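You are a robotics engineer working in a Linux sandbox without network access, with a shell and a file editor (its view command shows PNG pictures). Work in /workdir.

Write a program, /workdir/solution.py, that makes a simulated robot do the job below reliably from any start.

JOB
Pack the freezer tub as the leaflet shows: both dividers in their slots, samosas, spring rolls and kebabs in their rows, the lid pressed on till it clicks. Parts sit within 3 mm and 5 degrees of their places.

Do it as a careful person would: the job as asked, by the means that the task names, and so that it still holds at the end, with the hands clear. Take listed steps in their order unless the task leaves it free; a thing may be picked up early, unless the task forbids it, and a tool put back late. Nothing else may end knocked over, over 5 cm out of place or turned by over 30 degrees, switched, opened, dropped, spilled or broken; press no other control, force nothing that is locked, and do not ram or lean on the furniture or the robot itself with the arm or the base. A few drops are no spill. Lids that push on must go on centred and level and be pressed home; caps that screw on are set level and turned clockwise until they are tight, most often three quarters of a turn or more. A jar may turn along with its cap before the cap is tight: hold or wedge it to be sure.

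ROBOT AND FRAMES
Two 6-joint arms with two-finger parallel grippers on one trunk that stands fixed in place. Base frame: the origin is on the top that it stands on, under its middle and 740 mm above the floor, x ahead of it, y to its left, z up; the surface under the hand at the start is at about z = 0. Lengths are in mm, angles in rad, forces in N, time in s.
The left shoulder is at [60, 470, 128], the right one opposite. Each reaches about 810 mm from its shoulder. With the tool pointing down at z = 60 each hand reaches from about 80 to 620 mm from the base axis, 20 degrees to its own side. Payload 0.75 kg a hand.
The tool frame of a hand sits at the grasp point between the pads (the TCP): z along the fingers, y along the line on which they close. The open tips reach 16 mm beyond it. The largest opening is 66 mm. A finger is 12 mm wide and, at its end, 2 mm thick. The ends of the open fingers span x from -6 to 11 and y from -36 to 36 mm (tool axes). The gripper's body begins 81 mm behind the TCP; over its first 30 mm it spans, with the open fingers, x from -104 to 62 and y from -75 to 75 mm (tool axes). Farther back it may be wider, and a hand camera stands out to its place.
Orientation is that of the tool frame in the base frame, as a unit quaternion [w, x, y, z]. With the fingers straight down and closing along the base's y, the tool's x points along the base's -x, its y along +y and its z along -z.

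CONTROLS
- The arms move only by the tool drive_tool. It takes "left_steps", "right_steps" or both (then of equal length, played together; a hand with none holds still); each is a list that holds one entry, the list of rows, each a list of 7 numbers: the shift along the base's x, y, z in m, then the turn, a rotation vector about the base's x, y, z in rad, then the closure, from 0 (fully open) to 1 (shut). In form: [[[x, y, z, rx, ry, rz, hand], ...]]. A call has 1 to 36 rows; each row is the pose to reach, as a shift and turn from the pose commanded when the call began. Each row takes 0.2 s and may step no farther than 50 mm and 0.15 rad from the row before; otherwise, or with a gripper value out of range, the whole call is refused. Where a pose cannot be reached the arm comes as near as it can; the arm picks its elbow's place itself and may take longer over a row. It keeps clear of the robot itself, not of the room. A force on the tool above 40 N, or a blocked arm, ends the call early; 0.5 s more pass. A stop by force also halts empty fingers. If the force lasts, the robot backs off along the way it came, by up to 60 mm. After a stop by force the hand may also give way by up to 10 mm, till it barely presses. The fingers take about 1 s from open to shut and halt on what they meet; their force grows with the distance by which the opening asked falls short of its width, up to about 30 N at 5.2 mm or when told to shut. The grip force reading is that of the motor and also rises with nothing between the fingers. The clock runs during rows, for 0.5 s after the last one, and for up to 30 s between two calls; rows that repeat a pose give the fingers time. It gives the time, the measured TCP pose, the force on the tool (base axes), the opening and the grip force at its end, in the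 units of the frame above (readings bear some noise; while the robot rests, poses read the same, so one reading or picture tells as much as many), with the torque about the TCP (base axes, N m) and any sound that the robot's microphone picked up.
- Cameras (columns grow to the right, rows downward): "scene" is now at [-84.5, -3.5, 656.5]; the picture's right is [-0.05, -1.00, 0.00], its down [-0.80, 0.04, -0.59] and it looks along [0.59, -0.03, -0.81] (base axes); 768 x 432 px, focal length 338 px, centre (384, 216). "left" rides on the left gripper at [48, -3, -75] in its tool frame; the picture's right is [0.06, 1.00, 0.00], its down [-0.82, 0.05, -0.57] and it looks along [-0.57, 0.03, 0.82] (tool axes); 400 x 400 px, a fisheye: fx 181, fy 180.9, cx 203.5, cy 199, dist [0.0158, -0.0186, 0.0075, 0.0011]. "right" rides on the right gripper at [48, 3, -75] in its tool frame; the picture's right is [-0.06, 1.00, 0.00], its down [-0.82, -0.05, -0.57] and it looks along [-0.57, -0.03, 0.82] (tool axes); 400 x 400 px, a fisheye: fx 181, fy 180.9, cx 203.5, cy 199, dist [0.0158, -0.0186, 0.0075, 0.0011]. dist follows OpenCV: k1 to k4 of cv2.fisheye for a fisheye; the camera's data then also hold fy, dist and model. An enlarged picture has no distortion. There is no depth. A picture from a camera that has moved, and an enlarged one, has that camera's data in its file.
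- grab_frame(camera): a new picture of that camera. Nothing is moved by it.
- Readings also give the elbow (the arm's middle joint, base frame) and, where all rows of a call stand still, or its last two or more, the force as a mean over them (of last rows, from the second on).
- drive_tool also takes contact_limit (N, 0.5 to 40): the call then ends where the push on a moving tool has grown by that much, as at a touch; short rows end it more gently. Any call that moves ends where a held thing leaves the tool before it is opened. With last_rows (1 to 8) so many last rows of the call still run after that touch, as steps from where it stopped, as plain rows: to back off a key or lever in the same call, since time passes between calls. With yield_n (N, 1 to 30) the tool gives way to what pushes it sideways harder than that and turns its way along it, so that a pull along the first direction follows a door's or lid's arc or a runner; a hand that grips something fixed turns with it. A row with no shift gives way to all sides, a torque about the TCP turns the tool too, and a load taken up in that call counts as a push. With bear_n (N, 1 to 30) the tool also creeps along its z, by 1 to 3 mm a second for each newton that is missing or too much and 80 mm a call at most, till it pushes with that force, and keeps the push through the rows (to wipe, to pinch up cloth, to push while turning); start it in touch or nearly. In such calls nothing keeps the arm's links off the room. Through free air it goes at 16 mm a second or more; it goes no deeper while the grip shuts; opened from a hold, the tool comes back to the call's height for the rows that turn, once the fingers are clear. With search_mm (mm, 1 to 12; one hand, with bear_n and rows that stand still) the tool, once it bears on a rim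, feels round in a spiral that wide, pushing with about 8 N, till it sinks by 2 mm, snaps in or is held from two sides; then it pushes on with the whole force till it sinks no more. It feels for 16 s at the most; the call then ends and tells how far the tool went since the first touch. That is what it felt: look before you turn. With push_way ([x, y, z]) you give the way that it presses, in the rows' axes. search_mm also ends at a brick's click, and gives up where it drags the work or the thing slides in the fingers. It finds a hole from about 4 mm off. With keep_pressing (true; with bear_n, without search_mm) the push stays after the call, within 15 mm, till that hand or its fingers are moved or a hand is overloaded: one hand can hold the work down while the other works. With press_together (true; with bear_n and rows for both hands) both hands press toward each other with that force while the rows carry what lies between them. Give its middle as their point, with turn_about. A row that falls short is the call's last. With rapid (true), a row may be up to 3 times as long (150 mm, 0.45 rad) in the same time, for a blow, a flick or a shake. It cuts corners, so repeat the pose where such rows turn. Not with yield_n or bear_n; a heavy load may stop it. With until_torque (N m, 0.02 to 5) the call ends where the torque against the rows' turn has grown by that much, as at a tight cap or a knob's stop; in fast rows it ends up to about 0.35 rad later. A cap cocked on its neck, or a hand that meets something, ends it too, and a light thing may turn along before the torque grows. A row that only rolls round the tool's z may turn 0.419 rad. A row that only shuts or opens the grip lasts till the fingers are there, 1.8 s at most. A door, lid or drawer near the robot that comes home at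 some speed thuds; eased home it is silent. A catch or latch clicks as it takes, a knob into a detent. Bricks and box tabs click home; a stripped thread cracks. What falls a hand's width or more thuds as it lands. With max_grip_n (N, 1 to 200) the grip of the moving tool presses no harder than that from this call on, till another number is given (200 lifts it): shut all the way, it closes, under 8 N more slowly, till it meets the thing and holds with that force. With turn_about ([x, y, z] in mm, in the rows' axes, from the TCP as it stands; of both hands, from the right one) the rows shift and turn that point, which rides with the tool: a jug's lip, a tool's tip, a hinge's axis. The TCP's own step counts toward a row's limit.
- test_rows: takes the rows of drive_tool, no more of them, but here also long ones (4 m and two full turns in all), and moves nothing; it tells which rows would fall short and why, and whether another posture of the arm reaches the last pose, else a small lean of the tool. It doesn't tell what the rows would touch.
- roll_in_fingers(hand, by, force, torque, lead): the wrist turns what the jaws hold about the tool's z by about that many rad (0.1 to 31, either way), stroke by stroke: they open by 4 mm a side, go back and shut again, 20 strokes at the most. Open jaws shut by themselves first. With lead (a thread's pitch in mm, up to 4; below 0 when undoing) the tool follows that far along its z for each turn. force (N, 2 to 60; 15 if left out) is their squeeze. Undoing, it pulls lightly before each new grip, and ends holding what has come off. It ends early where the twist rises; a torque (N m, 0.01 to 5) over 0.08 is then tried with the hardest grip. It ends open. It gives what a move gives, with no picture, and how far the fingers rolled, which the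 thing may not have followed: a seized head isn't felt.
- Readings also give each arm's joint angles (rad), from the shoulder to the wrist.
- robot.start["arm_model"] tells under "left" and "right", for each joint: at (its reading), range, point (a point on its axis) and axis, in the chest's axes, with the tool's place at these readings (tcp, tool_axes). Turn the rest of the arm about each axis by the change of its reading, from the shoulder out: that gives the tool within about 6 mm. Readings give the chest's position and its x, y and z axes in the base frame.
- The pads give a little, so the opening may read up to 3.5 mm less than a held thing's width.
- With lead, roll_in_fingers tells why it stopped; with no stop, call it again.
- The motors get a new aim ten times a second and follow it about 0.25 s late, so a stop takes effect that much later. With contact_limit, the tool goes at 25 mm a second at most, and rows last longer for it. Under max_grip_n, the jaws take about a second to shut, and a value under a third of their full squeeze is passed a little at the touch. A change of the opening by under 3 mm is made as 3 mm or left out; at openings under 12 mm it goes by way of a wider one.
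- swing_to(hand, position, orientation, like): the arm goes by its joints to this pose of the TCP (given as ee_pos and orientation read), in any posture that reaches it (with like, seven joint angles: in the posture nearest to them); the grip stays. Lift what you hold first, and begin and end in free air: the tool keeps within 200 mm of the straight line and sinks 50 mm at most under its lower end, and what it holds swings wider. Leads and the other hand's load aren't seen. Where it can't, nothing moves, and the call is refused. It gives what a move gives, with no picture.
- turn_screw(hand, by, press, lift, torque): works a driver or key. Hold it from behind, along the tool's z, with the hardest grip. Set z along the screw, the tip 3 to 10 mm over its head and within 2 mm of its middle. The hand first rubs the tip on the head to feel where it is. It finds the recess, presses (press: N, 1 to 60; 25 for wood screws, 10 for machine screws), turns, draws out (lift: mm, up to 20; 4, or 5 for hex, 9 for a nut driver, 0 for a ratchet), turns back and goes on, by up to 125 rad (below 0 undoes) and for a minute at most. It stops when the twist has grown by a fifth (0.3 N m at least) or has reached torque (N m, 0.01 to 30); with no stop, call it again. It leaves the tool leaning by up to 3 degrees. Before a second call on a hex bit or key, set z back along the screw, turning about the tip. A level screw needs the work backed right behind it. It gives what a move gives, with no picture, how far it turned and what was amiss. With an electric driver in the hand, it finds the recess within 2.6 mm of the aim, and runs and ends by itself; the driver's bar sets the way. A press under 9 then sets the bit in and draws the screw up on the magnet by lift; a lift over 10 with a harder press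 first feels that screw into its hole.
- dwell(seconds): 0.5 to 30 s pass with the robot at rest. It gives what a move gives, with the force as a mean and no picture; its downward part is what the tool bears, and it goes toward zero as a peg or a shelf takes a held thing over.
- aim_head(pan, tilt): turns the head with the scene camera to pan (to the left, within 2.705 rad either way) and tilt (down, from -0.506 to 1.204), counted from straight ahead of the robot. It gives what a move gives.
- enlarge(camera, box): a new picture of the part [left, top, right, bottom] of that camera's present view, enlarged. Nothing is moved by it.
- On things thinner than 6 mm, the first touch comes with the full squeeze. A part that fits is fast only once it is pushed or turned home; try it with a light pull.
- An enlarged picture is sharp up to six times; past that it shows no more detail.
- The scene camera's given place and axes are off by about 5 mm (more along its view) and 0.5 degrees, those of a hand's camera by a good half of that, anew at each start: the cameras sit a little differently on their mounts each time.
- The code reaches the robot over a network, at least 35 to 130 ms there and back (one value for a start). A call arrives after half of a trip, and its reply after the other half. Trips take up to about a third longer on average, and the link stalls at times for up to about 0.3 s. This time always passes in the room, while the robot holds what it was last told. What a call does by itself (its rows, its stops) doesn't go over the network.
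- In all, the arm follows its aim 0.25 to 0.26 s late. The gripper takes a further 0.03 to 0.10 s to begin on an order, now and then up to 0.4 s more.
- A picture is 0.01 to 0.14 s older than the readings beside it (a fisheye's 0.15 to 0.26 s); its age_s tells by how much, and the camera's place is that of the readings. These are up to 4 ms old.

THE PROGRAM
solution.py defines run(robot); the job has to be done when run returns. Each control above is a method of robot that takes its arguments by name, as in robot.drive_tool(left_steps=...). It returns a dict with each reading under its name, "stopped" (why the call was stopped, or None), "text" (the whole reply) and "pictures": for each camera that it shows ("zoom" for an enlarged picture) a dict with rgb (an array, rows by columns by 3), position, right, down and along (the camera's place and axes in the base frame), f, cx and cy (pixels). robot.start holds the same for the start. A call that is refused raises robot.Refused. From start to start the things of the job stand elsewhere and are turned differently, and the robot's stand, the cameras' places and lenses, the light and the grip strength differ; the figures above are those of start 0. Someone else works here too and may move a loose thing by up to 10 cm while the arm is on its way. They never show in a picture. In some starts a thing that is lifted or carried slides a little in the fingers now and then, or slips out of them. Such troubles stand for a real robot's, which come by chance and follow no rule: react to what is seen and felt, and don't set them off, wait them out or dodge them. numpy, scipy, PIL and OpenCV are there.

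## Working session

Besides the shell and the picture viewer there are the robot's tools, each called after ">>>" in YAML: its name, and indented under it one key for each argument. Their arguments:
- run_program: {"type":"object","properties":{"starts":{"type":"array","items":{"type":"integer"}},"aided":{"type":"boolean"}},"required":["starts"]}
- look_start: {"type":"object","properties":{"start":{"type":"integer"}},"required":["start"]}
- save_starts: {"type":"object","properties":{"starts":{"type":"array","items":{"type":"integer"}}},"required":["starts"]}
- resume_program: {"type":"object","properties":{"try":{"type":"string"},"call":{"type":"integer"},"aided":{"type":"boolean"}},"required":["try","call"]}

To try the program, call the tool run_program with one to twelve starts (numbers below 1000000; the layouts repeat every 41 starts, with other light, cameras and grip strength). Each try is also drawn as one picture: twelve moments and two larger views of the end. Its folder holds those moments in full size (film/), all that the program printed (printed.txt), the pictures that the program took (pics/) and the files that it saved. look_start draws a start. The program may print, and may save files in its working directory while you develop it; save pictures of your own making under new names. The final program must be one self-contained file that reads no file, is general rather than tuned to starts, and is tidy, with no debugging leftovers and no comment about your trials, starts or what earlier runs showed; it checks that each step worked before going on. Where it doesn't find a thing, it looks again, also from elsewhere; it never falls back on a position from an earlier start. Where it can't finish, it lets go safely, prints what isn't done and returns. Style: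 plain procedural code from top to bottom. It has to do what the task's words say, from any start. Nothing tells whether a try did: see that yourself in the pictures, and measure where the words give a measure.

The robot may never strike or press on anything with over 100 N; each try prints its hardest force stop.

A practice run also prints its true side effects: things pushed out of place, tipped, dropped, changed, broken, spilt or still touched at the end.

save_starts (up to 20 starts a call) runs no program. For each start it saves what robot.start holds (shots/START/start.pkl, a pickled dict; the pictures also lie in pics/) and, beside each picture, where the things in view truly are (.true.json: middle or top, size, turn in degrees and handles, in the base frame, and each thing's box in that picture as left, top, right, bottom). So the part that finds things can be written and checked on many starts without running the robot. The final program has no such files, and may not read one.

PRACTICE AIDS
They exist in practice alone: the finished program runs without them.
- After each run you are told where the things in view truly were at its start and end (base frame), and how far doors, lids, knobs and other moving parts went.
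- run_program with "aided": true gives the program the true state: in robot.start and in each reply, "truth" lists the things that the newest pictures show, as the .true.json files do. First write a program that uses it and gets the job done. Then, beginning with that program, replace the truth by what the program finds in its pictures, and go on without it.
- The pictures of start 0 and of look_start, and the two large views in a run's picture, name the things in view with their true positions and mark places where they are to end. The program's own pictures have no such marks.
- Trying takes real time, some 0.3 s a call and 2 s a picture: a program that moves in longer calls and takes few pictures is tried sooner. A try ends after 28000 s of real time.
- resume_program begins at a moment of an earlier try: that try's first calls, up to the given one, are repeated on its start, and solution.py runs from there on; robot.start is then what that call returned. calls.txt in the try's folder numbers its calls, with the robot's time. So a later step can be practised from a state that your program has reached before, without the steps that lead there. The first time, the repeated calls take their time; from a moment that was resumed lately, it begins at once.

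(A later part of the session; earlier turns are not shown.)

```bash
cd /workdir && cat src/c_things.py src/d_arm.py src/e_motion.py
```

```text
# ---------------------------------------------------------------- the parts
# The tub's frame has its origin under its middle, x toward the far wall and y toward the samosas.
# A food's and a divider's frame has its origin in the middle of it; the lid's lies under its middle.

MAT_X, MAT_Y, MAT_TOP = 170.0, 430.0, 12.0
TUB_X, TUB_Y, TUB_TOP, TUB_WALL, TUB_FLOOR = 112.7, 134.7, 42.0, 2.3, 2.5
SLOTS = (49.0, -56.0)
RIBS = [(x, 61, 121) for x in (-36, 36)] + [(x, *y) for x in (-54, 0, 54) for y in ((-43.5, 36.5), (-123, -67))]
LID_X, LID_Y, SKIRT = 116.6, 138.7, 11.0
LEAFLET_WIDTH, LEAFLET_LEAN, LEAFLET_FOOT = 420.0, 0.423, 208.0


def rounded(outline, height, power, inset):
    """A convex body with this outline at half its height, which draws in toward the top and the bottom."""
    angles = np.linspace(-np.pi / 2, np.pi / 2, 9)
    bend = lambda values: np.sign(values) * np.abs(values) ** (2 / power)
    return np.vstack([np.c_[outline * (1 - np.array(inset) * (1 - bend(np.cos(angle)))),
                            np.full(len(outline), height / 2 * bend(np.sin(angle)))] for angle in angles])


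def rounded_polygon(corners, radius):
    angles = np.arange(24) * np.pi / 12
    ways = np.c_[np.cos(angles + 0.13), np.sin(angles + 0.13)]
    return np.array(corners)[(ways @ np.array(corners).T).argmax(1)] + radius * ways


def samosa_points(reach=29.6, radius=3.6, power=1.64, inset=0.32):
    return rounded(rounded_polygon([reach * about_z(k * 2 * np.pi / 3)[:2, 0] for k in range(3)], radius), 21, power, inset)


def roll_points(length=39.0, width=13.6, radius=5.6, power=2.2, end=0.09, inset=0.84):
    corners = list(itertools.product((radius - length, length - radius), (radius - width, width - radius)))
    return rounded(rounded_polygon(corners, radius), 23, power, (end, inset))


def kebab_points(radius=20.6, power=3.1, inset=0.58):
    return rounded(rounded_polygon([(0, 0)], radius), 18, power, inset)


def slab(half_x, half_y, radius, layers):
    """A box with round corners, built of layers that are each given by their height and inset."""
    corners = list(itertools.product((radius - half_x, half_x - radius), (radius - half_y, half_y - radius)))
    return np.vstack([np.c_[rounded_polygon(corners, radius - inset), np.full(24, z)] for z, inset in layers])


MAT = slab(MAT_X, MAT_Y, 5, [(0, 4), (1.2, 1.4), (4, 0), (8, 0), (10.8, 1.2), (12, 4)])
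TUB = slab(TUB_X, TUB_Y, 7, [(0, 4), (1.2, 1.2), (4, 0), (TUB_TOP, 0)])
TUB_RIM = rectangle(TUB_X, TUB_Y, TUB_TOP, 8, 4)
KNOB = slab(8, 34, 2.5, [(SKIRT, 0), (26.5, 0), (28.3, 0.7), (29, 2.4)])

SHAPES = {"divider": box_points((-109.5, 109.5), (-1.5, 1.5), (-18, 18)), "samosa": samosa_points(), "spring roll": roll_points(),
          "kebab": kebab_points(), "lid": box_points((-LID_X, LID_X), (-LID_Y, LID_Y), (0, SKIRT))}
SURFACES = {kind: surface(KNOB if kind == "lid" else points) for kind, points in SHAPES.items()}
MATERIAL = {"divider": "teal", "samosa": "pastry", "spring roll": "pastry", "kebab": "meat", "lid": "teal"}
SYMMETRY = {"divider": 2, "samosa": 3, "spring roll": 2, "kebab": 24, "lid": 2}
FOODS = ("samosa", "spring roll", "kebab")

PLACES = ([("divider", flat_pose(0, y, TUB_FLOOR + 18)) for y in SLOTS]
          + [("samosa", flat_pose(x, 91.1, TUB_FLOOR + 10.5)) for x in (72, 0, -72)]
          + [("spring roll", flat_pose(x, -3.5, TUB_FLOOR + 11.5, np.pi / 2)) for x in (81, 27, -27, -81)]
          + [("kebab", flat_pose(x, -94.8, TUB_FLOOR + 9)) for x in (81, 27, -27, -81)]
          + [("lid", flat_pose(0, 0, TUB_TOP - SKIRT + 2))])

TUB_WALLS = ([box(sorted((side * TUB_X, side * (TUB_X - TUB_WALL))), (-TUB_Y, TUB_Y), (0, TUB_TOP)) for side in (1, -1)]
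             + [box((-TUB_X, TUB_X), sorted((side * TUB_Y, side * (TUB_Y - TUB_WALL))), (0, TUB_TOP)) for side in (1, -1)])
TUB_FITTINGS = ([box((-TUB_X, TUB_X), (-TUB_Y, TUB_Y), (0, TUB_FLOOR))]
                + [box((x - 1.5, x + 1.5), y, (0, TUB_FLOOR + 4)) for x, *y in RIBS]
                + [box(x, (y - 5, y + 5), (0, 38)) for x in ((-TUB_X, -103), (103, TUB_X)) for y in SLOTS])
RACK = [box((-84, 84), (-35, 35), (0, 20))] + [box((x - 9, x + 9), (y - 5, y + 5), (0, 33)) for x in (-67, 67) for y in (-20, 20)]
MAT_SLABS = [box((-MAT_X + inset, MAT_X - inset), (-MAT_Y + inset, MAT_Y - inset), (0, top)) for inset, top in ((0, 9.5), (1.5, MAT_TOP))]
LEAFLET = [box((0, 60), (-LEAFLET_WIDTH / 2, LEAFLET_WIDTH / 2), (0, 300))]
TABLE_AND_ROBOT = ([box((-1000, 1000), (-1500, 1500), (-50, 0)), box((-40, 50), (-45, 45), (0, 700))]
                   + [box((x - half, x + half), (y - half, y + half), (0, top))
                      for x, y, _ in SHOULDER.values() for half, top in ((90, 20), (55, 190))])
SOLIDS = {"divider": [box((-109.5, 109.5), (-1.5, 1.5), (-18, 18))],
          "lid": [box((-LID_X, LID_X), (-LID_Y, LID_Y), (0, SKIRT)), box((-8, 8), (-34, 34), (0, 29))]}


def outline_of(kind):
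    counts = {"divider": (100, 5), "lid": (240, 0)}.get(kind, (60, 0))
    return lambda M: [(MATERIAL[kind], silhouette(SHAPES[kind], M, *counts))]


def mat_outline(M):
    return [("mat", silhouette(MAT, M, 240))]


def tub_outline(M):
    return [("bright", silhouette(TUB, M, 240))]


def rim_outline(M):
    return [("bright", TUB_RIM)]


# ---------------------------------------------------------------- the hand, in its tool frame

TIP, TIP_MIDDLE = 15.8, 3.5
MOUNT = {name: pose(Rotation.from_matrix([[0.0585 * side, -0.8162, -0.5748], [0.9983, 0.0483 * side, 0.033 * side],
                                          [0.0009 * side, -0.5757, 0.8177]]).as_matrix(), (47.7, -2.3 * side, -75.6))
         for name, side in SIDE.items()}
PALM = block(box_points((-104, 20), (-75, 75), (-200, -66)))


def finger_points(opening, side, length=75.0):
    """One finger: a wedge that widens from its tip upward."""
    return np.vstack([box_points((-1.4 - 0.362 * h, 8.5 + 0.2 * h),
                                 side * (opening / 2 + np.array([0.1 * h, 1.6 + 0.44 * h])), (TIP - h,)) for h in (0, length)])


FINGER = block(finger_points(0, 1))
FINGER_EDGES = np.linspace(*finger_points(0, 1).reshape(2, 4, 3), 51).reshape(-1, 3)
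BODY = np.vstack([rectangle(87, 75, z, 0, 8)[:, :3] - [17, 0, 0] for z in (-72, -110, -150)])


def hand_blocks(opening):
    return [PALM] + [block(finger_points(opening, side)) for side in (1, -1)]


# ---------------------------------------------------------------- what an arm's readings mean
# An arm is a dict. Its "errors" are the offsets of its joints, of the hand on the wrist and of its base.

ERROR_SPREAD = np.array([0.025] * 6 + [4, 4, 4, 0.02, 0.02, 0.02] + [6, 6, 2])


def true_pose(arm, q, errors=None):
    errors = arm["errors"] if errors is None else errors
    return pose(place=errors[12:]) @ forward(arm["name"], q + errors[:6]) @ small_pose(errors[6:12])


def joints_for(arm, T):
    errors = arm["errors"]
    return backward(arm["name"], pose(place=-errors[12:]) @ T @ inv(small_pose(errors[6:12]))) - errors[:6]


def fit_mount(arm, pictures):
    """Where the hand's camera sits, from pictures of the fingers at different openings."""
    spread = np.array([3, 3, 3, 0.004, 0.004, 0.004])
    nominal = MOUNT[arm["name"]]
    pictures = [dict(picture, eye=nominal, blocks=[]) for picture in pictures for side in (1, -1)]
    places = [pose(np.diag([1.0, side, 1.0]), (0, side * picture["opening"] / 2, 0))
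              for picture, side in zip(pictures, itertools.cycle((1, -1)))]

    def outline(M):
        edges = silhouette(finger_points(0, 1, 45), M)
        return [("dark", edges[edges[:, 2] > TIP - 38])]

    x, share = align([(picture, outline) for picture in pictures], lambda x: [inv(nudged(nominal, x * spread)) @ T for T in places],
                        np.zeros(6), (8, 6, 4, 2, 1, 0.5))
    return nudged(nominal, x * spread), share


def aimed(picture, marks):
    """The camera's pose, turned so that the landmarks' outlines lie best on the picture's edges."""
    turns = Rotation.from_rotvec(rad(list(itertools.product(np.arange(-8, 8.1, 1), repeat=3)))).as_matrix()
    score = np.zeros(len(turns))
    for outline, T in marks:
        M = inv(picture["eye"]) @ T
        (name, edges), = outline(M)
        edges = edges[~hidden(picture["eye"][:3, 3], apply(T, edges[:, :3]), picture["blocks"], 4)][::3]
        rays = unit(apply(M, edges[:, :3]))
        out = unit(np.cross(rays, edges[:, 3:] @ M[:3, :3].T))
        soft = cv2.GaussianBlur(cue(picture, name), (0, 0), 1.5)
        inner, outer = (project(picture, (rays + shift * out) @ turns) for shift in (-0.02, 0.02))
        score += ((sample(soft, inner) - sample(soft, outer)).clip(0, 0.8) * in_view(picture, outer)).sum(1)
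    return picture["eye"] @ pose(turns[score.argmax()])


def fit_errors(arm, pictures, marks):
    """The arm's errors, from pictures of landmarks taken at known joint angles, and the share of them found."""
    def eyes(x):
        return [true_pose(arm, picture["q"], x * ERROR_SPREAD) @ arm["mount"] for picture in pictures]

    def misses(x):
        return np.concatenate([x] + [difference(eye, seen) * [0.3, 0.3, 0.3, 100, 100, 100] for eye, seen in zip(eyes(x), sighted)])

    sighted, spread = [], np.array([8, 8, 8, 0.02, 0.02, 0.02])
    for picture in pictures:
        eye = aimed(picture, marks)
        x, _ = align([(picture, outline) for outline, _ in marks],
                     lambda x: [inv(nudged(eye, x * spread)) @ T for _, T in marks], np.zeros(6), (10, 8, 6, 4, 3))
        sighted.append(nudged(eye, x * spread))
    x = least_squares(misses, np.zeros(len(ERROR_SPREAD)), loss="soft_l1", max_nfev=30).x
    x, share = align([(picture, outline) for picture in pictures for outline, _ in marks],
                     lambda x: [inv(eye) @ T for eye in eyes(x) for _, T in marks], x, (6, 4, 3, 2, 1.5))
    return x * ERROR_SPREAD, share


# ---------------------------------------------------------------- moving an arm
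# The joints are soft and stick: one moves only while its command leads it by a certain angle.
# So each row carries that lead, and what is still missing after a move is learnt as a "trim".

FULL_OPENING = 66.0


def take_reading(arm, reply):
    name = arm["name"]
    w, x, y, z = reply[name + "_orientation"]
    read = pose(Rotation.from_quat([x, y, z, w]).as_matrix(), reply[name + "_ee_pos"])
    q = np.array(reply[name + "_joint angles"])[[0, 1, 3, 4, 5, 6]] * joint_signs(name)
    arm["q"] = q + np.linalg.lstsq(jacobian(name, q), difference(read, forward(name, q)), rcond=1e-5)[0]
    arm["tool"] = true_pose(arm, arm["q"])
    arm["opening"] = reply[name + "_gripper_width"]
    arm["force"] = np.array(reply[name + "_force"])


def joint_signs(name):
    return np.array([-SIDE[name], 1, 1, -SIDE[name], 1, -SIDE[name]])


def lead(q, ways):
    """How far the command must lie from joints that are to move these ways (1 or -1), or to rest (0)."""
    reach = (UPPER_ARM @ about_y(q[1])[0] + FOREARM * np.sin(q[1] + q[2])) / 500
    sag = np.array([0, -2.5 - 15 * reach, -8, 0, 0, 0])
    friction = np.array([2.4, 6 + 6 * reach, 7, 2, 2.8, 1.5])
    return (sag + ways * friction) / 1000


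def swing(robot, arm, T):
    """Go to a pose in free air, in the usual posture; the command is known exactly after it."""
    q = joints_for(arm, T)
    arm["command"] = forward(arm["name"], q + lead(q, 0))
    x, y, z, w = Rotation.from_matrix(arm["command"][:3, :3]).as_quat()
    like = np.insert(q * joint_signs(arm["name"]), 2, 0)
    take_reading(arm, robot.swing_to(hand=arm["name"], position=arm["command"][:3, 3].tolist(),
                                     orientation=[w, x, y, z], like=like.tolist()))


def send(robot, arm, commands, **options):
    """Play commanded poses as rows, in as many calls as it takes. False if the robot stopped."""
    rows = []
    for command in commands:
        last = rows[-1] if rows else arm["command"]
        step = difference(command, last)
        parts = int(max(norm(step[:3]) / 45, norm(step[3:]) / 0.14)) + 1
        rows += [nudged(last, step * (part + 1) / parts) for part in range(parts)]
    for first in range(0, len(rows), 36):
        batch = rows[first:first + 36]
        steps = [[*(difference(command, arm["command"]) * [1e-3, 1e-3, 1e-3, 1, 1, 1]).tolist(), float(arm["closure"])]
                 for command in batch]
        reply = robot.drive_tool(**{arm["name"] + "_steps": [steps]}, **options)
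        take_reading(arm, reply)
        arm["command"], arm["reply"] = batch[-1], reply
        if reply["stopped"]:
            arm["command"] = forward(arm["name"], arm["q"])
            return False
    return True


def follow(robot, arm, path, **options):
    """Lead the joints through a list of angles, and let the command come to rest on the last."""
    if not np.isfinite(path).all():
        return False
    last, joints, aims = arm["q"], np.arange(6), []
    for q in path:
        ways = np.sign(q - last).astype(int) * (np.abs(q - last) > 3e-4)
        aims.append(q + lead(q, ways) + arm["trim"][ways, joints])
        last = q
    jog = np.array([0, 0.004, 0, 0, 0, 0]) * (ways[1] == 0)
    aims += [aims[-1] + jog, aims[-1] - jog, last + lead(last, 0)]
    done = send(robot, arm, [forward(arm["name"], aim) for aim in aims], **options)
    if done:
        arm["trim"][ways, joints] += 0.5 * (last - arm["q"]).clip(-0.005, 0.005) * (ways != 0)
    return done


def straight(arm, T, step=12.0, start=None):
    """Joint angles along the straight line to T; the last steps are short."""
    start = arm["tool"] if start is None else start
    way = difference(T, start)
    count = int(max(norm(way[:3]) / step, norm(way[3:]) / 0.08)) + 1
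    shares = np.r_[np.arange(1, count), count - 0.4, count] / count
    return [joints_for(arm, nudged(start, way * share)) for share in shares]


def within_reach(arm, T, span=575):
    """T, drawn toward the shoulder as far as the arm's length demands."""
    wrist = T[:3, 3] - T[:3, 2] * HAND - SHOULDER[arm["name"]] - arm["errors"][12:]
    allowed = np.sqrt(span ** 2 - wrist[2] ** 2) / norm(wrist[:2])
    return nudged(T, np.r_[wrist[:2] * min(0, allowed - 1), 0, 0, 0, 0])


def across(arm, start, end):
    """Joint angles from one pose to another that keep the tool's height between the two."""
    first, last = joints_for(arm, start), joints_for(arm, end)
    if not np.isfinite(last - first).all():
        return [last - first]
    count = int(max(np.abs(last - first) / [0.08, 0.08, 0.1, 0.12, 0.12, 0.12])) + 2
    path = []
    for share in np.arange(1, count + 1) / count:
        T = true_pose(arm, first + share * (last - first))
        path.append(joints_for(arm, raised(T, start[2, 3] + share * (end - start)[2, 3] - T[2, 3])))
    return path


def travel(robot, arm, T, height=110):
    start, end = (within_reach(arm, raised(P, max(0, height - P[2, 3])), 592) for P in (arm["tool"], T))
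    path = straight(arm, start, 25) + across(arm, start, end)
    return follow(robot, arm, path + (straight(arm, T, 20, end) if end[2, 3] > T[2, 3] else []))


def settle(robot, arm, T, close=0.5, level=1.0, tries=5):
    """Bring the tool to T: to within close (mm) sideways and level in height. The wrist makes the finest moves."""
    for _ in range(tries):
        miss = difference(T, arm["tool"])
        if norm(miss[:2]) < close and abs(miss[2]) < level and abs(miss[5]) < 0.005 and norm(miss[3:5]) < 0.015:
            return True
        slopes = jacobian(arm["name"], arm["q"] + arm["errors"][:6])
        step = np.r_[0, 0, 0, np.linalg.solve(slopes[[0, 1, 5], 3:], miss[[0, 1, 5]])]
        left = miss - slopes @ step
        if abs(left[2]) > level or norm(left[3:5]) > 0.012:
            step = joints_for(arm, T) - arm["q"]
        if not follow(robot, arm, [arm["q"] + step * (np.abs(step) > 8e-4)]):
            break
    return norm(difference(T, arm["tool"])[:3]) < 2 * max(close, level)


def set_opening(robot, arm, opening, force=200, rows=1):
    arm["closure"] = 1 - opening / FULL_OPENING
    send(robot, arm, [arm["command"]] * rows, max_grip_n=force)


# ---------------------------------------------------------------- taking pictures

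def hand_picture(robot, arm, box=None):
    reply = robot.enlarge(camera=arm["name"], box=box) if box else robot.grab_frame(camera=arm["name"])
    return dict(next(iter(reply["pictures"].values())), eye=arm["tool"] @ arm["mount"], cast=arm["cast"], range=110,
                q=arm["q"], opening=arm["opening"], blocks=moved_blocks(arm["tool"], hand_blocks(arm["opening"])))


def box_around(picture, points, least=0):
    """The part of a camera's view that shows these points."""
    pixels = pixels_of(picture, points)
    middle, half = (pixels.max(0) + pixels.min(0)) / 2, np.maximum(np.ptp(pixels, axis=0), least) / 2
    size = np.array(picture["rgb"].shape[1::-1])
    return [int(value) for value in np.r_[(middle - half).clip(0, size - 30), (middle + half).clip(30, size)]]


def scene_picture(robot, scene, points):
    zoom = robot.enlarge(camera="scene", box=box_around(scene, points))["pictures"]["zoom"]
    return dict(zoom, eye=scene["eye"], cast=scene["cast"], range=750, blocks=[])
```

```bash
cd /workdir && cat src/f_setup.py src/g_world.py
```

```text
# ---------------------------------------------------------------- calibration

def rest_pose(arm):
    return pose(pointing_down(), (300, SIDE[arm["name"]] * 560, 200))


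def new_arm(robot, name):
    arm = {"name": name, "errors": np.zeros(len(ERROR_SPREAD)), "mount": MOUNT[name], "cast": WOOD, "closure": 0.0,
           "trim": np.zeros((3, 6))}
    swing(robot, arm, rest_pose(arm))
    arm["cast"] = colour_cast(hand_picture(robot, arm, [80, 40, 320, 280])["rgb"])
    return arm


def tub_picture(robot, scene, tub):
    return scene_picture(robot, scene, apply(tub, box_points((-135, 135), (-160, 160), (0, 50))))


def table_pictures(robot, scene):
    return [scene_picture(robot, scene, box_points((80, 660), y, (0,))) for y in ((-170, 520), (-660, 130))]


def fit_tub(picture, tub):
    spread = np.array([5, 5, 1e-3, 1e-5, 1e-5, 0.03])
    tub, _ = locate([picture], tub_outline, tub, 2 * spread, (14, 10, 6, 4))
    return locate([picture], rim_outline, tub, spread, (4, 3, 2, 1.5))


def search_tub(picture):
    return fit_tub(picture, candidates(picture, "bright", TUB, MAT_TOP, rad(np.arange(-45, 46, 3)), 1)[0])[0]


def calibrate_scene(robot):
    """The scene camera's place, corrected so that the mat and the tub's rim are level and at their heights."""
    robot.aim_head(pan=0.0, tilt=1.0)
    scene = robot.grab_frame(camera="scene")["pictures"]["scene"]
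    axes = Rotation.from_matrix(np.c_[scene["right"], scene["down"], scene["along"]]).as_matrix()
    scene = dict(scene, eye=pose(axes, scene["position"]), cast=WOOD, range=750, blocks=[])
    halves = table_pictures(robot, scene)
    scene["cast"] = colour_cast(np.vstack([picture["rgb"] for picture in halves]))
    mat, = candidates(scene, "mat", MAT, 0, rad(np.arange(-6, 7, 1)), 1)
    mat, _ = locate([scene], mat_outline, mat, np.array([10, 10, 1e-3, 1e-5, 1e-5, 0.03]), (14, 10, 6))
    tub = search_tub(scene)
    close = tub_picture(robot, scene, tub)
    tub, _ = fit_tub(close, tub)
    views = [(dict(picture, cast=scene["cast"]), mat_outline) for picture in halves] + [(close, rim_outline)]

    def corrected(x):
        return (nudged(scene["eye"], np.r_[0, 0, 8 * x[0], 0.01 * x[1:3], 0]),
                nudged(mat, np.r_[15 * x[3:5], 0, 0, 0, 0.03 * x[5]]), nudged(tub, np.r_[15 * x[6:8], 0, 0, 0, 0.03 * x[8]]))

    def placed(x):
        eye, *things = corrected(x)
        return [inv(eye) @ things[k] for k in (0, 0, 1)]

    x, share = align(views, placed, np.zeros(9), (8, 6, 6, 4, 3, 2, 1.5))
    eye, mat, tub = corrected(x)
    return dict(scene, eye=eye), mat, tub, share


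def calibration_poses(arm, mat, tub):
    side = SIDE[arm["name"]]
    around_tub = [(-40, 0, 170, 0, 0, 0), (-60, 40, 120, 0, 0, 0), (-20, 70, 130, -60, 0, 0), (-50, -10, 130, 50, 0, 0),
                  (0, 30, 120, 0, -15, 10), (-30, 70, 120, -100, 0, 0)]
    around_mat = [(60, 330, 120, 40, 0, 0), (-130, 260, 120, 110, 0, 0), (-200, 60, 120, -40, 0, 0)]
    return [within_reach(arm, pose(pointing_down(rad(side * yaw), rad([side * roll, pitch])), (T[0, 3] + x, T[1, 3] + side * y, z)))
            for T, views in ((tub, around_tub), (mat, around_mat)) for x, y, z, yaw, roll, pitch in views]


def calibrate_arm(robot, arm, mat, tub):
    pictures = []
    for T in calibration_poses(arm, mat, tub):
        travel(robot, arm, T)
        if not pictures:
            fingers = []
            for opening in (26, FULL_OPENING):
                set_opening(robot, arm, opening, rows=3)
                fingers.append(hand_picture(robot, arm, [110, 110, 290, 290]))
            arm["mount"], share = fit_mount(arm, fingers)
        pictures.append(hand_picture(robot, arm))
    travel(robot, arm, rest_pose(arm))
    return pictures


# ---------------------------------------------------------------- what lies on the table
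# The world is a dict with the poses of the mat, the tub, the rack and the leaflet, and the list of parts.
# A part is a dict with its kind, its pose T and the share of its outline that was seen.

def solids(world, without=None):
    """Everything but the food, as boxes."""
    boxes = TABLE_AND_ROBOT + moved_blocks(world["mat"], MAT_SLABS) + moved_blocks(world["leaflet"], LEAFLET)
    boxes += moved_blocks(world["tub"], TUB_WALLS + TUB_FITTINGS) + (moved_blocks(world["rack"], RACK) if "rack" in world else [])
    for part in world["parts"]:
        if part is not without:
            boxes += moved_blocks(part["T"], SOLIDS.get(part["kind"], []))
    return np.array(boxes)


def near(boxes, point, distance):
    return boxes[(boxes @ np.r_[point, 1]).max(1) < distance]


def ground(boxes, spots):
    """The height of the highest upright box at each spot."""
    boxes = boxes[boxes[:, 5, 2] > 0.98]
    values = np.c_[spots, np.zeros(len(spots)), np.ones(len(spots))] @ boxes.transpose(0, 2, 1)
    return np.where(values[..., [0, 1, 3, 4]].max(2) < 0, -values[..., 5], 0).max(0)


def at_rest(world, kind, T):
    """How a food lies at T's spot and yaw: it leans on whatever is under its side, as low as it can."""
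    level = flat_pose(*T[:2, 3], 0, yaw_of(T))
    grid = np.indices((91, 91)).reshape(2, -1).T - 45
    boxes = solids(world)
    boxes = near(boxes[boxes[:, 5, 3] > -100], np.r_[T[:2, 3], 10], 65)
    heights = ground(boxes, grid + T[:2, 3]).reshape(91, 91)
    under = apply(pose(level[:3, :3]), SURFACES[kind][SURFACES[kind][:, 2] < 3])
    best = np.zeros(2)
    for step in (0.2, 0.05, 0.015):
        tilts = best + step * np.array(list(itertools.product(range(-4, 5), repeat=2)))
        points = under @ spin(np.c_[tilts, np.zeros(len(tilts))]).transpose(0, 2, 1)
        cells = (points[..., :2].round().astype(int) + 45).clip(0, 90)
        lifts = (heights[cells[..., 0], cells[..., 1]] - points[..., 2]).max(1)
        choice = (lifts + 1.5 * norm(tilts, axis=1)).argmin()
        best = tilts[choice]
        if not best.any() and lifts[choice] < heights[45, 45] - under[:, 2].min() + 0.5:
            break
    return nudged(level, np.r_[0, 0, lifts[choice], best, 0])


def with_walls(world, picture, without=None):
    """The picture, with the tub's walls and the dividers among the things that hide others."""
    walls = moved_blocks(world["tub"], TUB_WALLS)
    for part in world["parts"]:
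        if part["kind"] == "divider" and part is not without:
            walls += moved_blocks(part["T"], SOLIDS["divider"])
    return dict(picture, blocks=picture["blocks"] + walls)


def framed(picture, kind, T):
    """How much of a part lies within the picture."""
    return in_view(picture, pixels_of(picture, apply(T, SHAPES[kind]))).mean()


def measure(world, picture, kind, T, error, without=None):
    """The part that lies within about error (mm) of T."""
    cue(picture, MATERIAL[kind])
    picture = with_walls(world, picture, without)
    rounds = [(error, [error, 0.7 * error, 0.5 * error]), (3, [4, 3, 2]), (1.5, [2, 1.5])]
    for spread, reaches in rounds:
        if kind in FOODS:
            T = at_rest(world, kind, T)
            tilt, yaw = 0.01 + 0.3 * tilt_of(T), 1e-4 if kind == "kebab" else spread / 30
        else:
            tilt, yaw = 0.002, spread / 120
        T, share = locate([picture], outline_of(kind), T, np.array([spread, spread, 250 / picture["range"] + 50 * tilt, tilt, tilt, yaw]), reaches)
        if share < 0.15:
            break
    return {"kind": kind, "T": T, "share": share * framed(picture, kind, T) ** 2}


def distinct(parts):
    """The best seen parts, no two at one spot and no more of a kind than the leaflet lists."""
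    kept = []
    for part in sorted(parts, key=lambda part: -part["share"]):
        rivals = [other for other in kept if (other["kind"] in FOODS and part["kind"] in FOODS) or other["kind"] == part["kind"]]
        if (part["share"] > 0.5 and lacking(kept, part["kind"])
                and all(norm((other["T"] - part["T"])[:2, 3]) > 22 for other in rivals)):
            kept.append(part)
    return kept


def lacking(parts, kind):
    return [listed for listed, _ in PLACES].count(kind) - [part["kind"] for part in parts].count(kind)


def search(world, picture, kind):
    """The parts of a kind that a picture shows anywhere."""
    height, step, count = {"lid": (MAT_TOP, 2, 1), "divider": (38, 3, 4)}.get(kind, (20, 15, 7))
    yaws = rad(np.arange(0, 360 / SYMMETRY[kind], step))
    guesses = candidates(picture, MATERIAL[kind], SHAPES[kind], height, yaws, count, hollow=kind == "lid")
    return [measure(world, picture, kind, T, 8) for T in guesses]


def find_leaflet(picture, mat):
    """The leaflet's foot is a whitish band behind the mat."""
    y, z = np.meshgrid(np.arange(-500, 500, 2.0), np.arange(15, 60, 3.0))
    frame = mat @ pose(about_y(LEAFLET_LEAN), (LEAFLET_FOOT, 0, 0))
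    white = sample(cue(picture, "mat"), pixels_of(picture, apply(frame, np.dstack([0 * y, y, z])))).mean(0)
    rise, width = np.convolve(white, [1] * 8 + [-1] * 8, "same"), int(LEAFLET_WIDTH / 2)
    return frame @ flat_pose(0, y[0, (rise[8:-8 - width] - rise[8 + width:-8]).argmax() + 8] + LEAFLET_WIDTH / 2, 0)


def find_tub(robot, world):
    """Look at the tub with the scene camera, and search for it if it has been moved. Returns the picture."""
    for attempt in range(3):
        picture = tub_picture(robot, world["scene"], world["tub"])
        world["tub"], share = fit_tub(picture, world["tub"])
        if share > 0.75 or attempt == 2:
            return picture
        world["tub"] = search_tub(scene_picture(robot, world["scene"], apply(world["tub"], box_points((-230, 230), (-280, 280), (0,)))))


def identify(world, pictures):
    """Find the parts again where they were; search for those that are not there."""
    parts, world["parts"] = world["parts"], []
    for kinds in (("divider",), ("lid",), FOODS):
        found = []
        for kind, T in [(part["kind"], part["T"]) for part in parts if part["kind"] in kinds]:
            picture = max(pictures, key=lambda picture: (framed(picture, kind, T), picture["f"]))
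            found = distinct(found + [measure(world, picture, kind, T, 4)])
        for kind, picture in itertools.product(kinds, pictures):
            if lacking([part for part in found if part["share"] > 0.65], kind):
                found = distinct(found + search(world, picture, kind))
        world["parts"] += found


def survey(robot, world):
    pictures = [find_tub(robot, world)] + table_pictures(robot, world["scene"])
    identify(world, pictures)
    dividers = [part["T"] for part in world["parts"] if part["kind"] == "divider"]
    if len(dividers) == 2 and norm((dividers[0] - dividers[1])[:3, 3]) < 55:
        world["rack"] = flat_pose(*np.mean(dividers, 0)[:2, 3], 0, yaw_of(dividers[0]))
    return pictures
```

```bash
cd /workdir && cat src/h_plan.py tap.py dev.py cmp.py x3.py xa.py
```

```text
# ---------------------------------------------------------------- choosing a grasp
# A grasp is a dict: the tool's pose in the part's frame, the width between the pads and a cost.
# A move is a dict: an arm, a part, a grasp, the part's pose at both ends and the height it is let go from.

def grasps_of(kind):
    leans = lambda *angles: sorted({sign * angle for angle in angles for sign in (1, -1)})
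    if kind == "divider":
        return [{"tool": pose(R, np.array([-38, 0, 4]) - R @ [TIP_MIDDLE, 0, TIP]), "width": 3.0, "cost": 0.3 * abs(lean)}
                for lean in leans(0, 8) for R in [pointing_down(0, (0, rad(lean)))]]
    if kind == "lid":
        return [{"tool": pose(R, np.array([0, 0, 16]) - R @ [TIP_MIDDLE, 0, TIP]), "width": 16.0, "cost": 0.06 * abs(lean)}
                for lean in leans(0, 8, 16, 24) for R in [about_z(np.pi / 2) @ pointing_down(0, (0, rad(lean)))]]
    grasps = []
    for yaw, sideways, forward in itertools.product((90, -90) if kind == "samosa" else (0,), leans(0, 4, 8, 14, 20), leans(0, 8, 16, 24, 32)):
        R = about_z(rad(yaw)) @ pointing_down(0, rad([sideways, forward]))
        points = SURFACES[kind] @ R
        points = points[np.abs(points[:, 0]) < 5]
        touches = np.array([points[side * points[:, 1] > (side * points[:, 1]).max() - 0.3].mean(0) for side in (1, -1)])
        for bite, risk in ((4, 0), (2.5, 1), (1, 3), (-1, 8)):
            tips = np.array([0, touches[:, 1].mean(), touches[:, 2].max() + bite])
            grasps.append({"tool": pose(R, R @ (tips - [TIP_MIDDLE, 0, TIP])), "width": np.ptp(points[:, 1]),
                           "cost": risk + 0.2 * abs(sideways) + 0.06 * abs(forward)})
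    return grasps


GRASPS = {kind: sorted(grasps_of(kind), key=lambda grasp: grasp["cost"]) for kind in SHAPES}
PICK_PLAY, RELEASE_PLAY = 9.0, 3.5


def surroundings(world, T, without):
    """The boxes and points that a hand at T has to clear. Thin walls count as thick on their far side."""
    boxes = near(solids(world, without), T[:3, 3], 170)
    boxes[..., 3] -= 25 * (np.roll(boxes @ T[:, 3], 3, axis=1) > 0)
    cloud = np.vstack([[0, 0, -1000]] + [apply(part["T"], SURFACES[part["kind"]]) for part in world["parts"] if part is not without])
    return boxes, cloud[(norm(cloud - T[:3, 3], axis=1) < 85) | (cloud[:, 2] < -500)]


def clearance(around, tool, opening):
    boxes, cloud = around
    finger = FINGER_EDGES + [0, opening / 2, 0]
    hand = apply(tool, np.vstack([finger, finger * [1, -1, 1], BODY]))
    cloud = apply(inv(tool), cloud)
    cloud[:, 1] = np.abs(cloud[:, 1]) - opening / 2
    return min((boxes[..., :3] @ hand.T + boxes[..., 3:]).max(1).min(), (FINGER[:, :3] @ cloud.T + FINGER[:, 3:]).max(0).min())


def strain(arm, tool):
    """What it costs an arm to work at this pose and to rise from it; infinite where it cannot."""
    q = joints_for(arm, raised(tool, 45))
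    if not ((q > JOINT_LOW + 0.15).all() and (q < JOINT_HIGH - 0.15).all() and q[2] > 0.53 and q[4] > 0.4):
        return np.inf
    return 3 * max(0, 0.85 - q[2]) + 0.5 * max(0, abs(q[5]) - 1.7) + 0.6 * tilt_of(tool)


def best_stance(arm, around, kind, T, grasp, play, drops, limit):
    """Of a part's equivalent poses at T and the heights above them, the cheapest for this grasp."""
    best = (limit, None, None)
    for turn in range(SYMMETRY[kind]):
        turned = T @ flat_pose(0, 0, 0, turn * 2 * np.pi / SYMMETRY[kind])
        effort = strain(arm, turned @ grasp["tool"])
        for drop in drops:
            cost = effort + 0.6 * (drop - drops[0])
            if cost >= best[0]:
                break
            gap = clearance(around, raised(turned @ grasp["tool"], drop), min(FULL_OPENING, grasp["width"] + play))
            cost += 2.5 * max(0, 2 - gap) + 10 * max(0, -1 - gap)
            if cost < best[0]:
                best = (cost, turned, drop)
    return best


def plan_move(world, arms, part, goal, limit=25):
    """The cheapest way for one of the arms to take a part to the goal, or None."""
    kind, best = part["kind"], None
    at_start, at_goal = surroundings(world, part["T"], part), surroundings(world, goal, part)
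    drops = (1, 2.5, 4, 6, 8) if kind in FOODS else (0,)
    arms = [arm for arm in arms if all(norm(T[:2, 3] - SHOULDER[arm["name"]][:2]) < 700 for T in (part["T"], goal))]
    for grasp, arm in itertools.product(GRASPS[kind], arms):
        cost = grasp["cost"] + 3 * part.get("failed", []).count(id(grasp))
        taking, start, _ = best_stance(arm, at_start, kind, part["T"], grasp, PICK_PLAY, (0,), limit - cost)
        if start is not None:
            leaving, end, drop = best_stance(arm, at_goal, kind, goal, grasp, RELEASE_PLAY, drops, limit - cost - taking)
            if end is not None:
                limit = cost + taking + leaving
                best = {"arm": arm, "part": part, "grasp": grasp, "start": start, "goal": end, "drop": drop, "cost": limit}
    return best


def free_spots(world, part, yaw):
    """Level places for a food near the robot, where both arms reach; the handiest first."""
    others = [apply(other["T"], SURFACES[other["kind"]][::4])[:, :2] for other in world["parts"] if other is not part]
    others = cKDTree(np.vstack([[0, 1000]] + others))
    boxes = solids(world)
    for x, y in sorted(itertools.product(range(105, 270, 15), range(-140, 141, 20)), key=lambda spot: 0.4 * abs(spot[0] - 130) + abs(spot[1])):
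        under = apply(flat_pose(x, y, 0, yaw), 1.2 * SURFACES[part["kind"]][::4])[:, :2]
        heights = ground(boxes, under)
        if np.ptp(heights) < 0.5 and heights.max() < 21 and others.query(under)[0].min() > 12:
            yield flat_pose(x, y, heights.max() - SHAPES[part["kind"]][:, 2].min(), yaw)


def plan_relay(world, arms, part, goal):
    """A move to a free spot from which the food is easy to take to the goal; its cost counts both moves."""
    best = None
    for spot in itertools.islice(free_spots(world, part, yaw_of(goal)), 0, 30, 3):
        resting = dict(part, T=spot, failed=[])
        second = plan_move(dict(world, parts=[resting if other is part else other for other in world["parts"]]), arms, resting, goal)
        first = second and plan_move(world, arms, part, spot)
        if first and (not best or first["cost"] + second["cost"] < best["cost"]):
            best = dict(first, cost=first["cost"] + second["cost"], onward=second["cost"], drop=first["drop"] + 1, aside=True)
            if best["cost"] < 12:
                break
    return best


# ---- development only
import pickle,time,traceback
class Tap:
    def __init__(s,robot): s.r=robot;s.start=robot.start;s.Refused=robot.Refused;s.log=[('start',{},s.thin(robot.start))];s.truth=robot.start.get('truth');s.n=0
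    def thin(s,r): return dict(r,pictures={k:{a:b for a,b in v.items() if a!='rgb'} for k,v in r.get('pictures',{}).items()})
    def __getattr__(s,name):
        def call(**kw):
            try: r=getattr(s.r,name)(**kw)
            except s.Refused as e:
                s.log.append((name,kw,{'refused':str(e)}));raise
            s.log.append((name,kw,s.thin(r)))
            if r.get('truth'): s.truth=r['truth']
            if r.get('pictures'): s.n+=1
            if r.get('stopped'): print('   STOPPED call',len(s.log)-1,r['stopped'])
            return r
        return call
_run=run
def run(robot):
    global TAP
    TAP=Tap(robot)
    try: _run(TAP)
    except Exception: print(traceback.format_exc()[-1500:])
    finally: pickle.dump(TAP.log,open('log.pkl','wb'));print('calls',len(TAP.log),'pics',TAP.n,'cpu',round(time.process_time()))
import pickle,glob,sys,time
import numpy as np
np.set_printoptions(precision=2,suppress=True,linewidth=170)
for f in sorted(glob.glob('/workdir/src/[a-z]_*.py')): exec(compile(open(f).read(),f,'exec'))
def load(run): return pickle.load(open(run+'/log.pkl','rb'))
def save(f,im): cv2.imwrite(f,np.ascontiguousarray(im[...,::-1]))
def given(c):
    u,_,v=np.linalg.svd(np.c_[c['right'],c['down'],c['along']]);return pose(u@v,c['position'])
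def draw(p,items,s=1,gain=1):
    im=cv2.resize(np.clip(p['rgb']*float(gain),0,255).astype(np.uint8),None,fx=s,fy=s,interpolation=cv2.INTER_CUBIC)
    for outline,T in items:
        M=inv(p['eye'])@T
        for name,e in outline(M):
            P=apply(T,e[:,:3]);h=hidden(p['eye'][:3,3],P,p['blocks'],1)
            for q,hh in zip(pixels_of(p,P),h):
                if abs(q).max()<3000: cv2.circle(im,tuple(int(v) for v in((q+.5)*s-.5).round()),1,(0,0,255) if hh else (255,0,0),-1)
    return im
def sheet(ims,cols,f='/workdir/tmp/a.png',s=1):
    h=max(i.shape[0] for i in ims);w=max(i.shape[1] for i in ims)
    W=np.zeros((h*((len(ims)+cols-1)//cols),w*cols,3),np.uint8)
    for k,i in enumerate(ims):
        if i.ndim==2: i=np.dstack([np.clip(i*255,0,255).astype(np.uint8)]*3)
        W[k//cols*h:k//cols*h+i.shape[0],k%cols*w:k%cols*w+i.shape[1]]=i
    save(f,cv2.resize(W,None,fx=s,fy=s,interpolation=cv2.INTER_AREA))
def last(start=None): return sorted(glob.glob('/workdir/runs/*_start%s'%('*' if start is None else start)))[-1]
exec(open('/workdir/cmp.py').read())
class Fake:
    def __init__(s,r):
        s.L=load(r);s.r=r;s.files=sorted(f for f in glob.glob(r+'/pics/*.png') if '/000_' not in f)
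        s.P=[dict(next(iter(x['pictures'].values())),rgb=cv2.imread(f)[...,::-1].copy()) for (n,k,x),f in zip([l for l in s.L[1:] if l[2].get('pictures')],s.files)]
    def aim_head(s,**k): pass
    def grab_frame(s,**k): return {'pictures':{'scene':s.P[2]}}
    def enlarge(s,camera,box):
        c=[(np.abs(np.array(k['box'])-box).sum(),i) for i,k in enumerate([l[1] for l in s.L[1:] if l[2].get('pictures')]) if k.get('camera')=='scene' and 'box' in k]
        return {'pictures':{'zoom':s.P[min(c)[1]]}}


# ---- development only
NAMES={'teal divider':'divider','clear lid':'lid','freezer tub':'tub'}
def true_T(o):
    k=NAMES.get(o['name'],o['name']);c=o['centre'];y=rad(o['yaw']);flip=o.get('tilt',0)>90
    if k=='samosa': return flat_pose(*c,y+(-1 if flip else 1)*np.pi/2)@flat_pose(-7.2,0,0)
    if k=='tub': return flat_pose(c[0],c[1],c[2]-21,y+np.pi/2)
    if k=='lid': return flat_pose(c[0],c[1],c[2]-14.5,y+np.pi/2)
    return flat_pose(*c,y)
def versus(part,truth,tub):
    tt=[true_T(o) for o in truth if o['name']=='freezer tub'];bias=(tub-tt[0])[:3,3]*[1,1,0] if tt else 0
    os_=[o for o in truth if NAMES.get(o['name'],o['name'])==part['kind']]
    if not os_: return None
    o=min(os_,key=lambda o:norm(true_T(o)[:3,3]+bias-part['T'][:3,3]));T=true_T(o)
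    dy=0 if part['kind']=='kebab' else np.degrees(wrap(yaw_of(part['T'])-yaw_of(T),2*np.pi/SYMMETRY[part['kind']]))
    return np.r_[part['T'][:3,3]-T[:3,3]-bias,dy,np.degrees(tilt_of(part['T'])),o.get('tilt',0)]
def truth_tub(robot):
    o=[t for t in robot.truth if t['name']=='freezer tub'][0]
    return flat_pose(*o['centre'][:2],12,rad(o['yaw']+90))
def setup(robot,names=SIDE):
    arms={n:new_arm(robot,n) for n in SIDE}
    scene,mat,tub,share=calibrate_scene(robot)
    print('mat',mat[:3,3],'tub',tub[:3,3],np.degrees(yaw_of(tub)).round(1),round(share,2),'true',truth_tub(robot)[:3,3])
    for n in names:
        arm=arms[n]
        ps=calibrate_arm(robot,arm,mat,tub)
        tub2,sh=locate([tub_picture(robot,scene,tub)],rim_outline,tub,np.array([5,5,.01,1e-4,1e-4,.03]),(6,4,2,1.5))
        arm['errors'],share=fit_errors(arm,ps,[(tub_outline,tub),(mat_outline,mat)])
        take_reading(arm,arm['reply'])
        print(n,round(share,2),'moved',difference(tub2,tub)[:2],round(sh,2),np.degrees(arm['errors'][:6]),arm['errors'][12:],arm['cast'].round(2))
    pickle.dump((arms,{k:v for k,v in scene.items()},mat,tub),open('state.pkl','wb'))
    return arms,scene,mat,tub
def run(robot):
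    np.set_printoptions(precision=1,suppress=True,linewidth=170)
    arms,scene,mat,tub=setup(robot)
    rng=np.random.default_rng(1)
    for n,arm in arms.items():
        for k in range(5):
            T=within_reach(arm,pose(pointing_down(rng.uniform(-1.5,1.5),rng.uniform(-.15,.15,2)),(rng.uniform(150,440),SIDE[n]*rng.uniform(0,350),130)),585)
            travel(robot,arm,T,150)
            e=[difference(T,arm['tool'])[:3]];c=len(robot.log)
            settle(robot,arm,T);e+=[len(robot.log)-c,difference(T,arm['tool'])[:3]]
            T2=raised(T,-25);follow(robot,arm,straight(arm,T2));e+=[difference(T2,arm['tool'])[:3]]
            c=len(robot.log);settle(robot,arm,T2);e+=[len(robot.log)-c,difference(T2,arm['tool'])[:3]]
            T2=nudged(T2,np.r_[rng.normal(0,1,2),0,0,0,0]);c=len(robot.log);settle(robot,arm,T2);e+=[len(robot.log)-c,difference(T2,arm['tool'])[:3]]
            take_reading(arm,robot.dwell(seconds=5));e+=[difference(T2,arm['tool'])[:3]]
            print(*e)
        travel(robot,arm,rest_pose(arm))
        print(arm['trim']*1e3)
def truth_of(robot,name): return [t for t in robot.truth if t['name']==name]
def restore(robot,run):
    np.set_printoptions(precision=1,suppress=True,linewidth=170)
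    arms,scene,mat,tub=pickle.load(open('/workdir/runs/%s/state.pkl'%run,'rb'))
    for a in arms.values(): swing(robot,a,rest_pose(a))
    return arms,scene,mat,tub
def scene_tub(robot,scene,tub):
    p=tub_picture(robot,scene,tub)
    return locate([p],rim_outline,tub,np.array([10,10,.01,1e-4,1e-4,.05]),(12,8,6,4,2,1.5))
def hand_tub(robot,arm,tub):
    p=hand_picture(robot,arm)
    return locate([p],tub_outline,tub,np.array([8,8,1,.003,.003,.05]),(14,10,6,4,2,1.5))
def shot(robot,arm,points,name,least=40):
    fish=dict(FISH,eye=arm['tool']@arm['mount'])
    p=hand_picture(robot,arm,box_around(fish,points,least));cv2.imwrite(name+'.png',p['rgb'][...,::-1]);return p
FISH=dict(model='fisheye',f=181,fy=181,cx=203.5,cy=199,dist=[0.0158,-0.0186,0.0075,0.0011],rgb=np.zeros((400,400,3)))
```

View /workdir/start0/pics/000_scene.png

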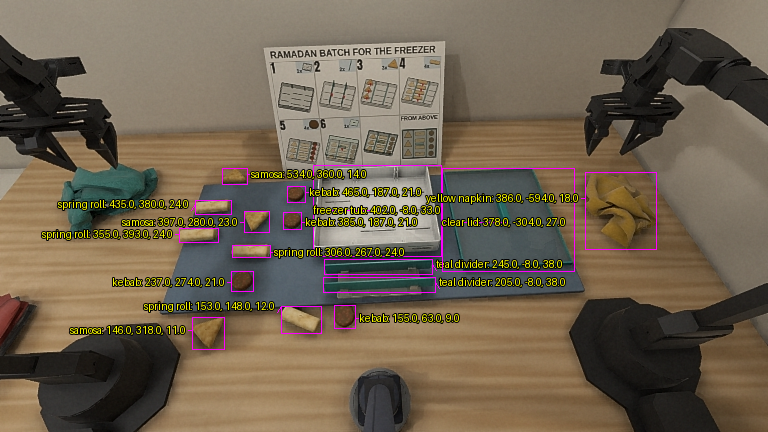

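```bash
cd /workdir; ls runs | tr '\n' ' '; cat runs/010_start0/calls.txt | tail -n +50 | head -14; ls shots
```

```text
002_start0 003_start3 004_start0 005_start0 005_start2 006_start0 006_start6 007_start0 007_start10 007_start13 007_start15 007_start19 007_start8 008_start0 008_start10 009_start0 010_start0 010_start10 011_start0 012_start0 013_start0 014_start0 015_start1 015_start10 015_start13 015_start15 015_start16 015_start18 015_start19 015_start2 015_start4 015_start9 50 93.4 s grab_frame
51 98.8 s drive_tool
52 98.9 s grab_frame
53 103.7 s drive_tool
54 103.8 s grab_frame
55 109.5 s drive_tool
56 109.5 s grab_frame
57 116.4 s drive_tool
58 116.5 s enlarge
59 124.1 s drive_tool
60 125.6 s drive_tool
61 127.0 s drive_tool
62 128.4 s drive_tool
63 129.8 s drive_tool
0
1
10
11
12
13
14
15
16
17
18
19
2
3
4
5
6
7
8
9
```

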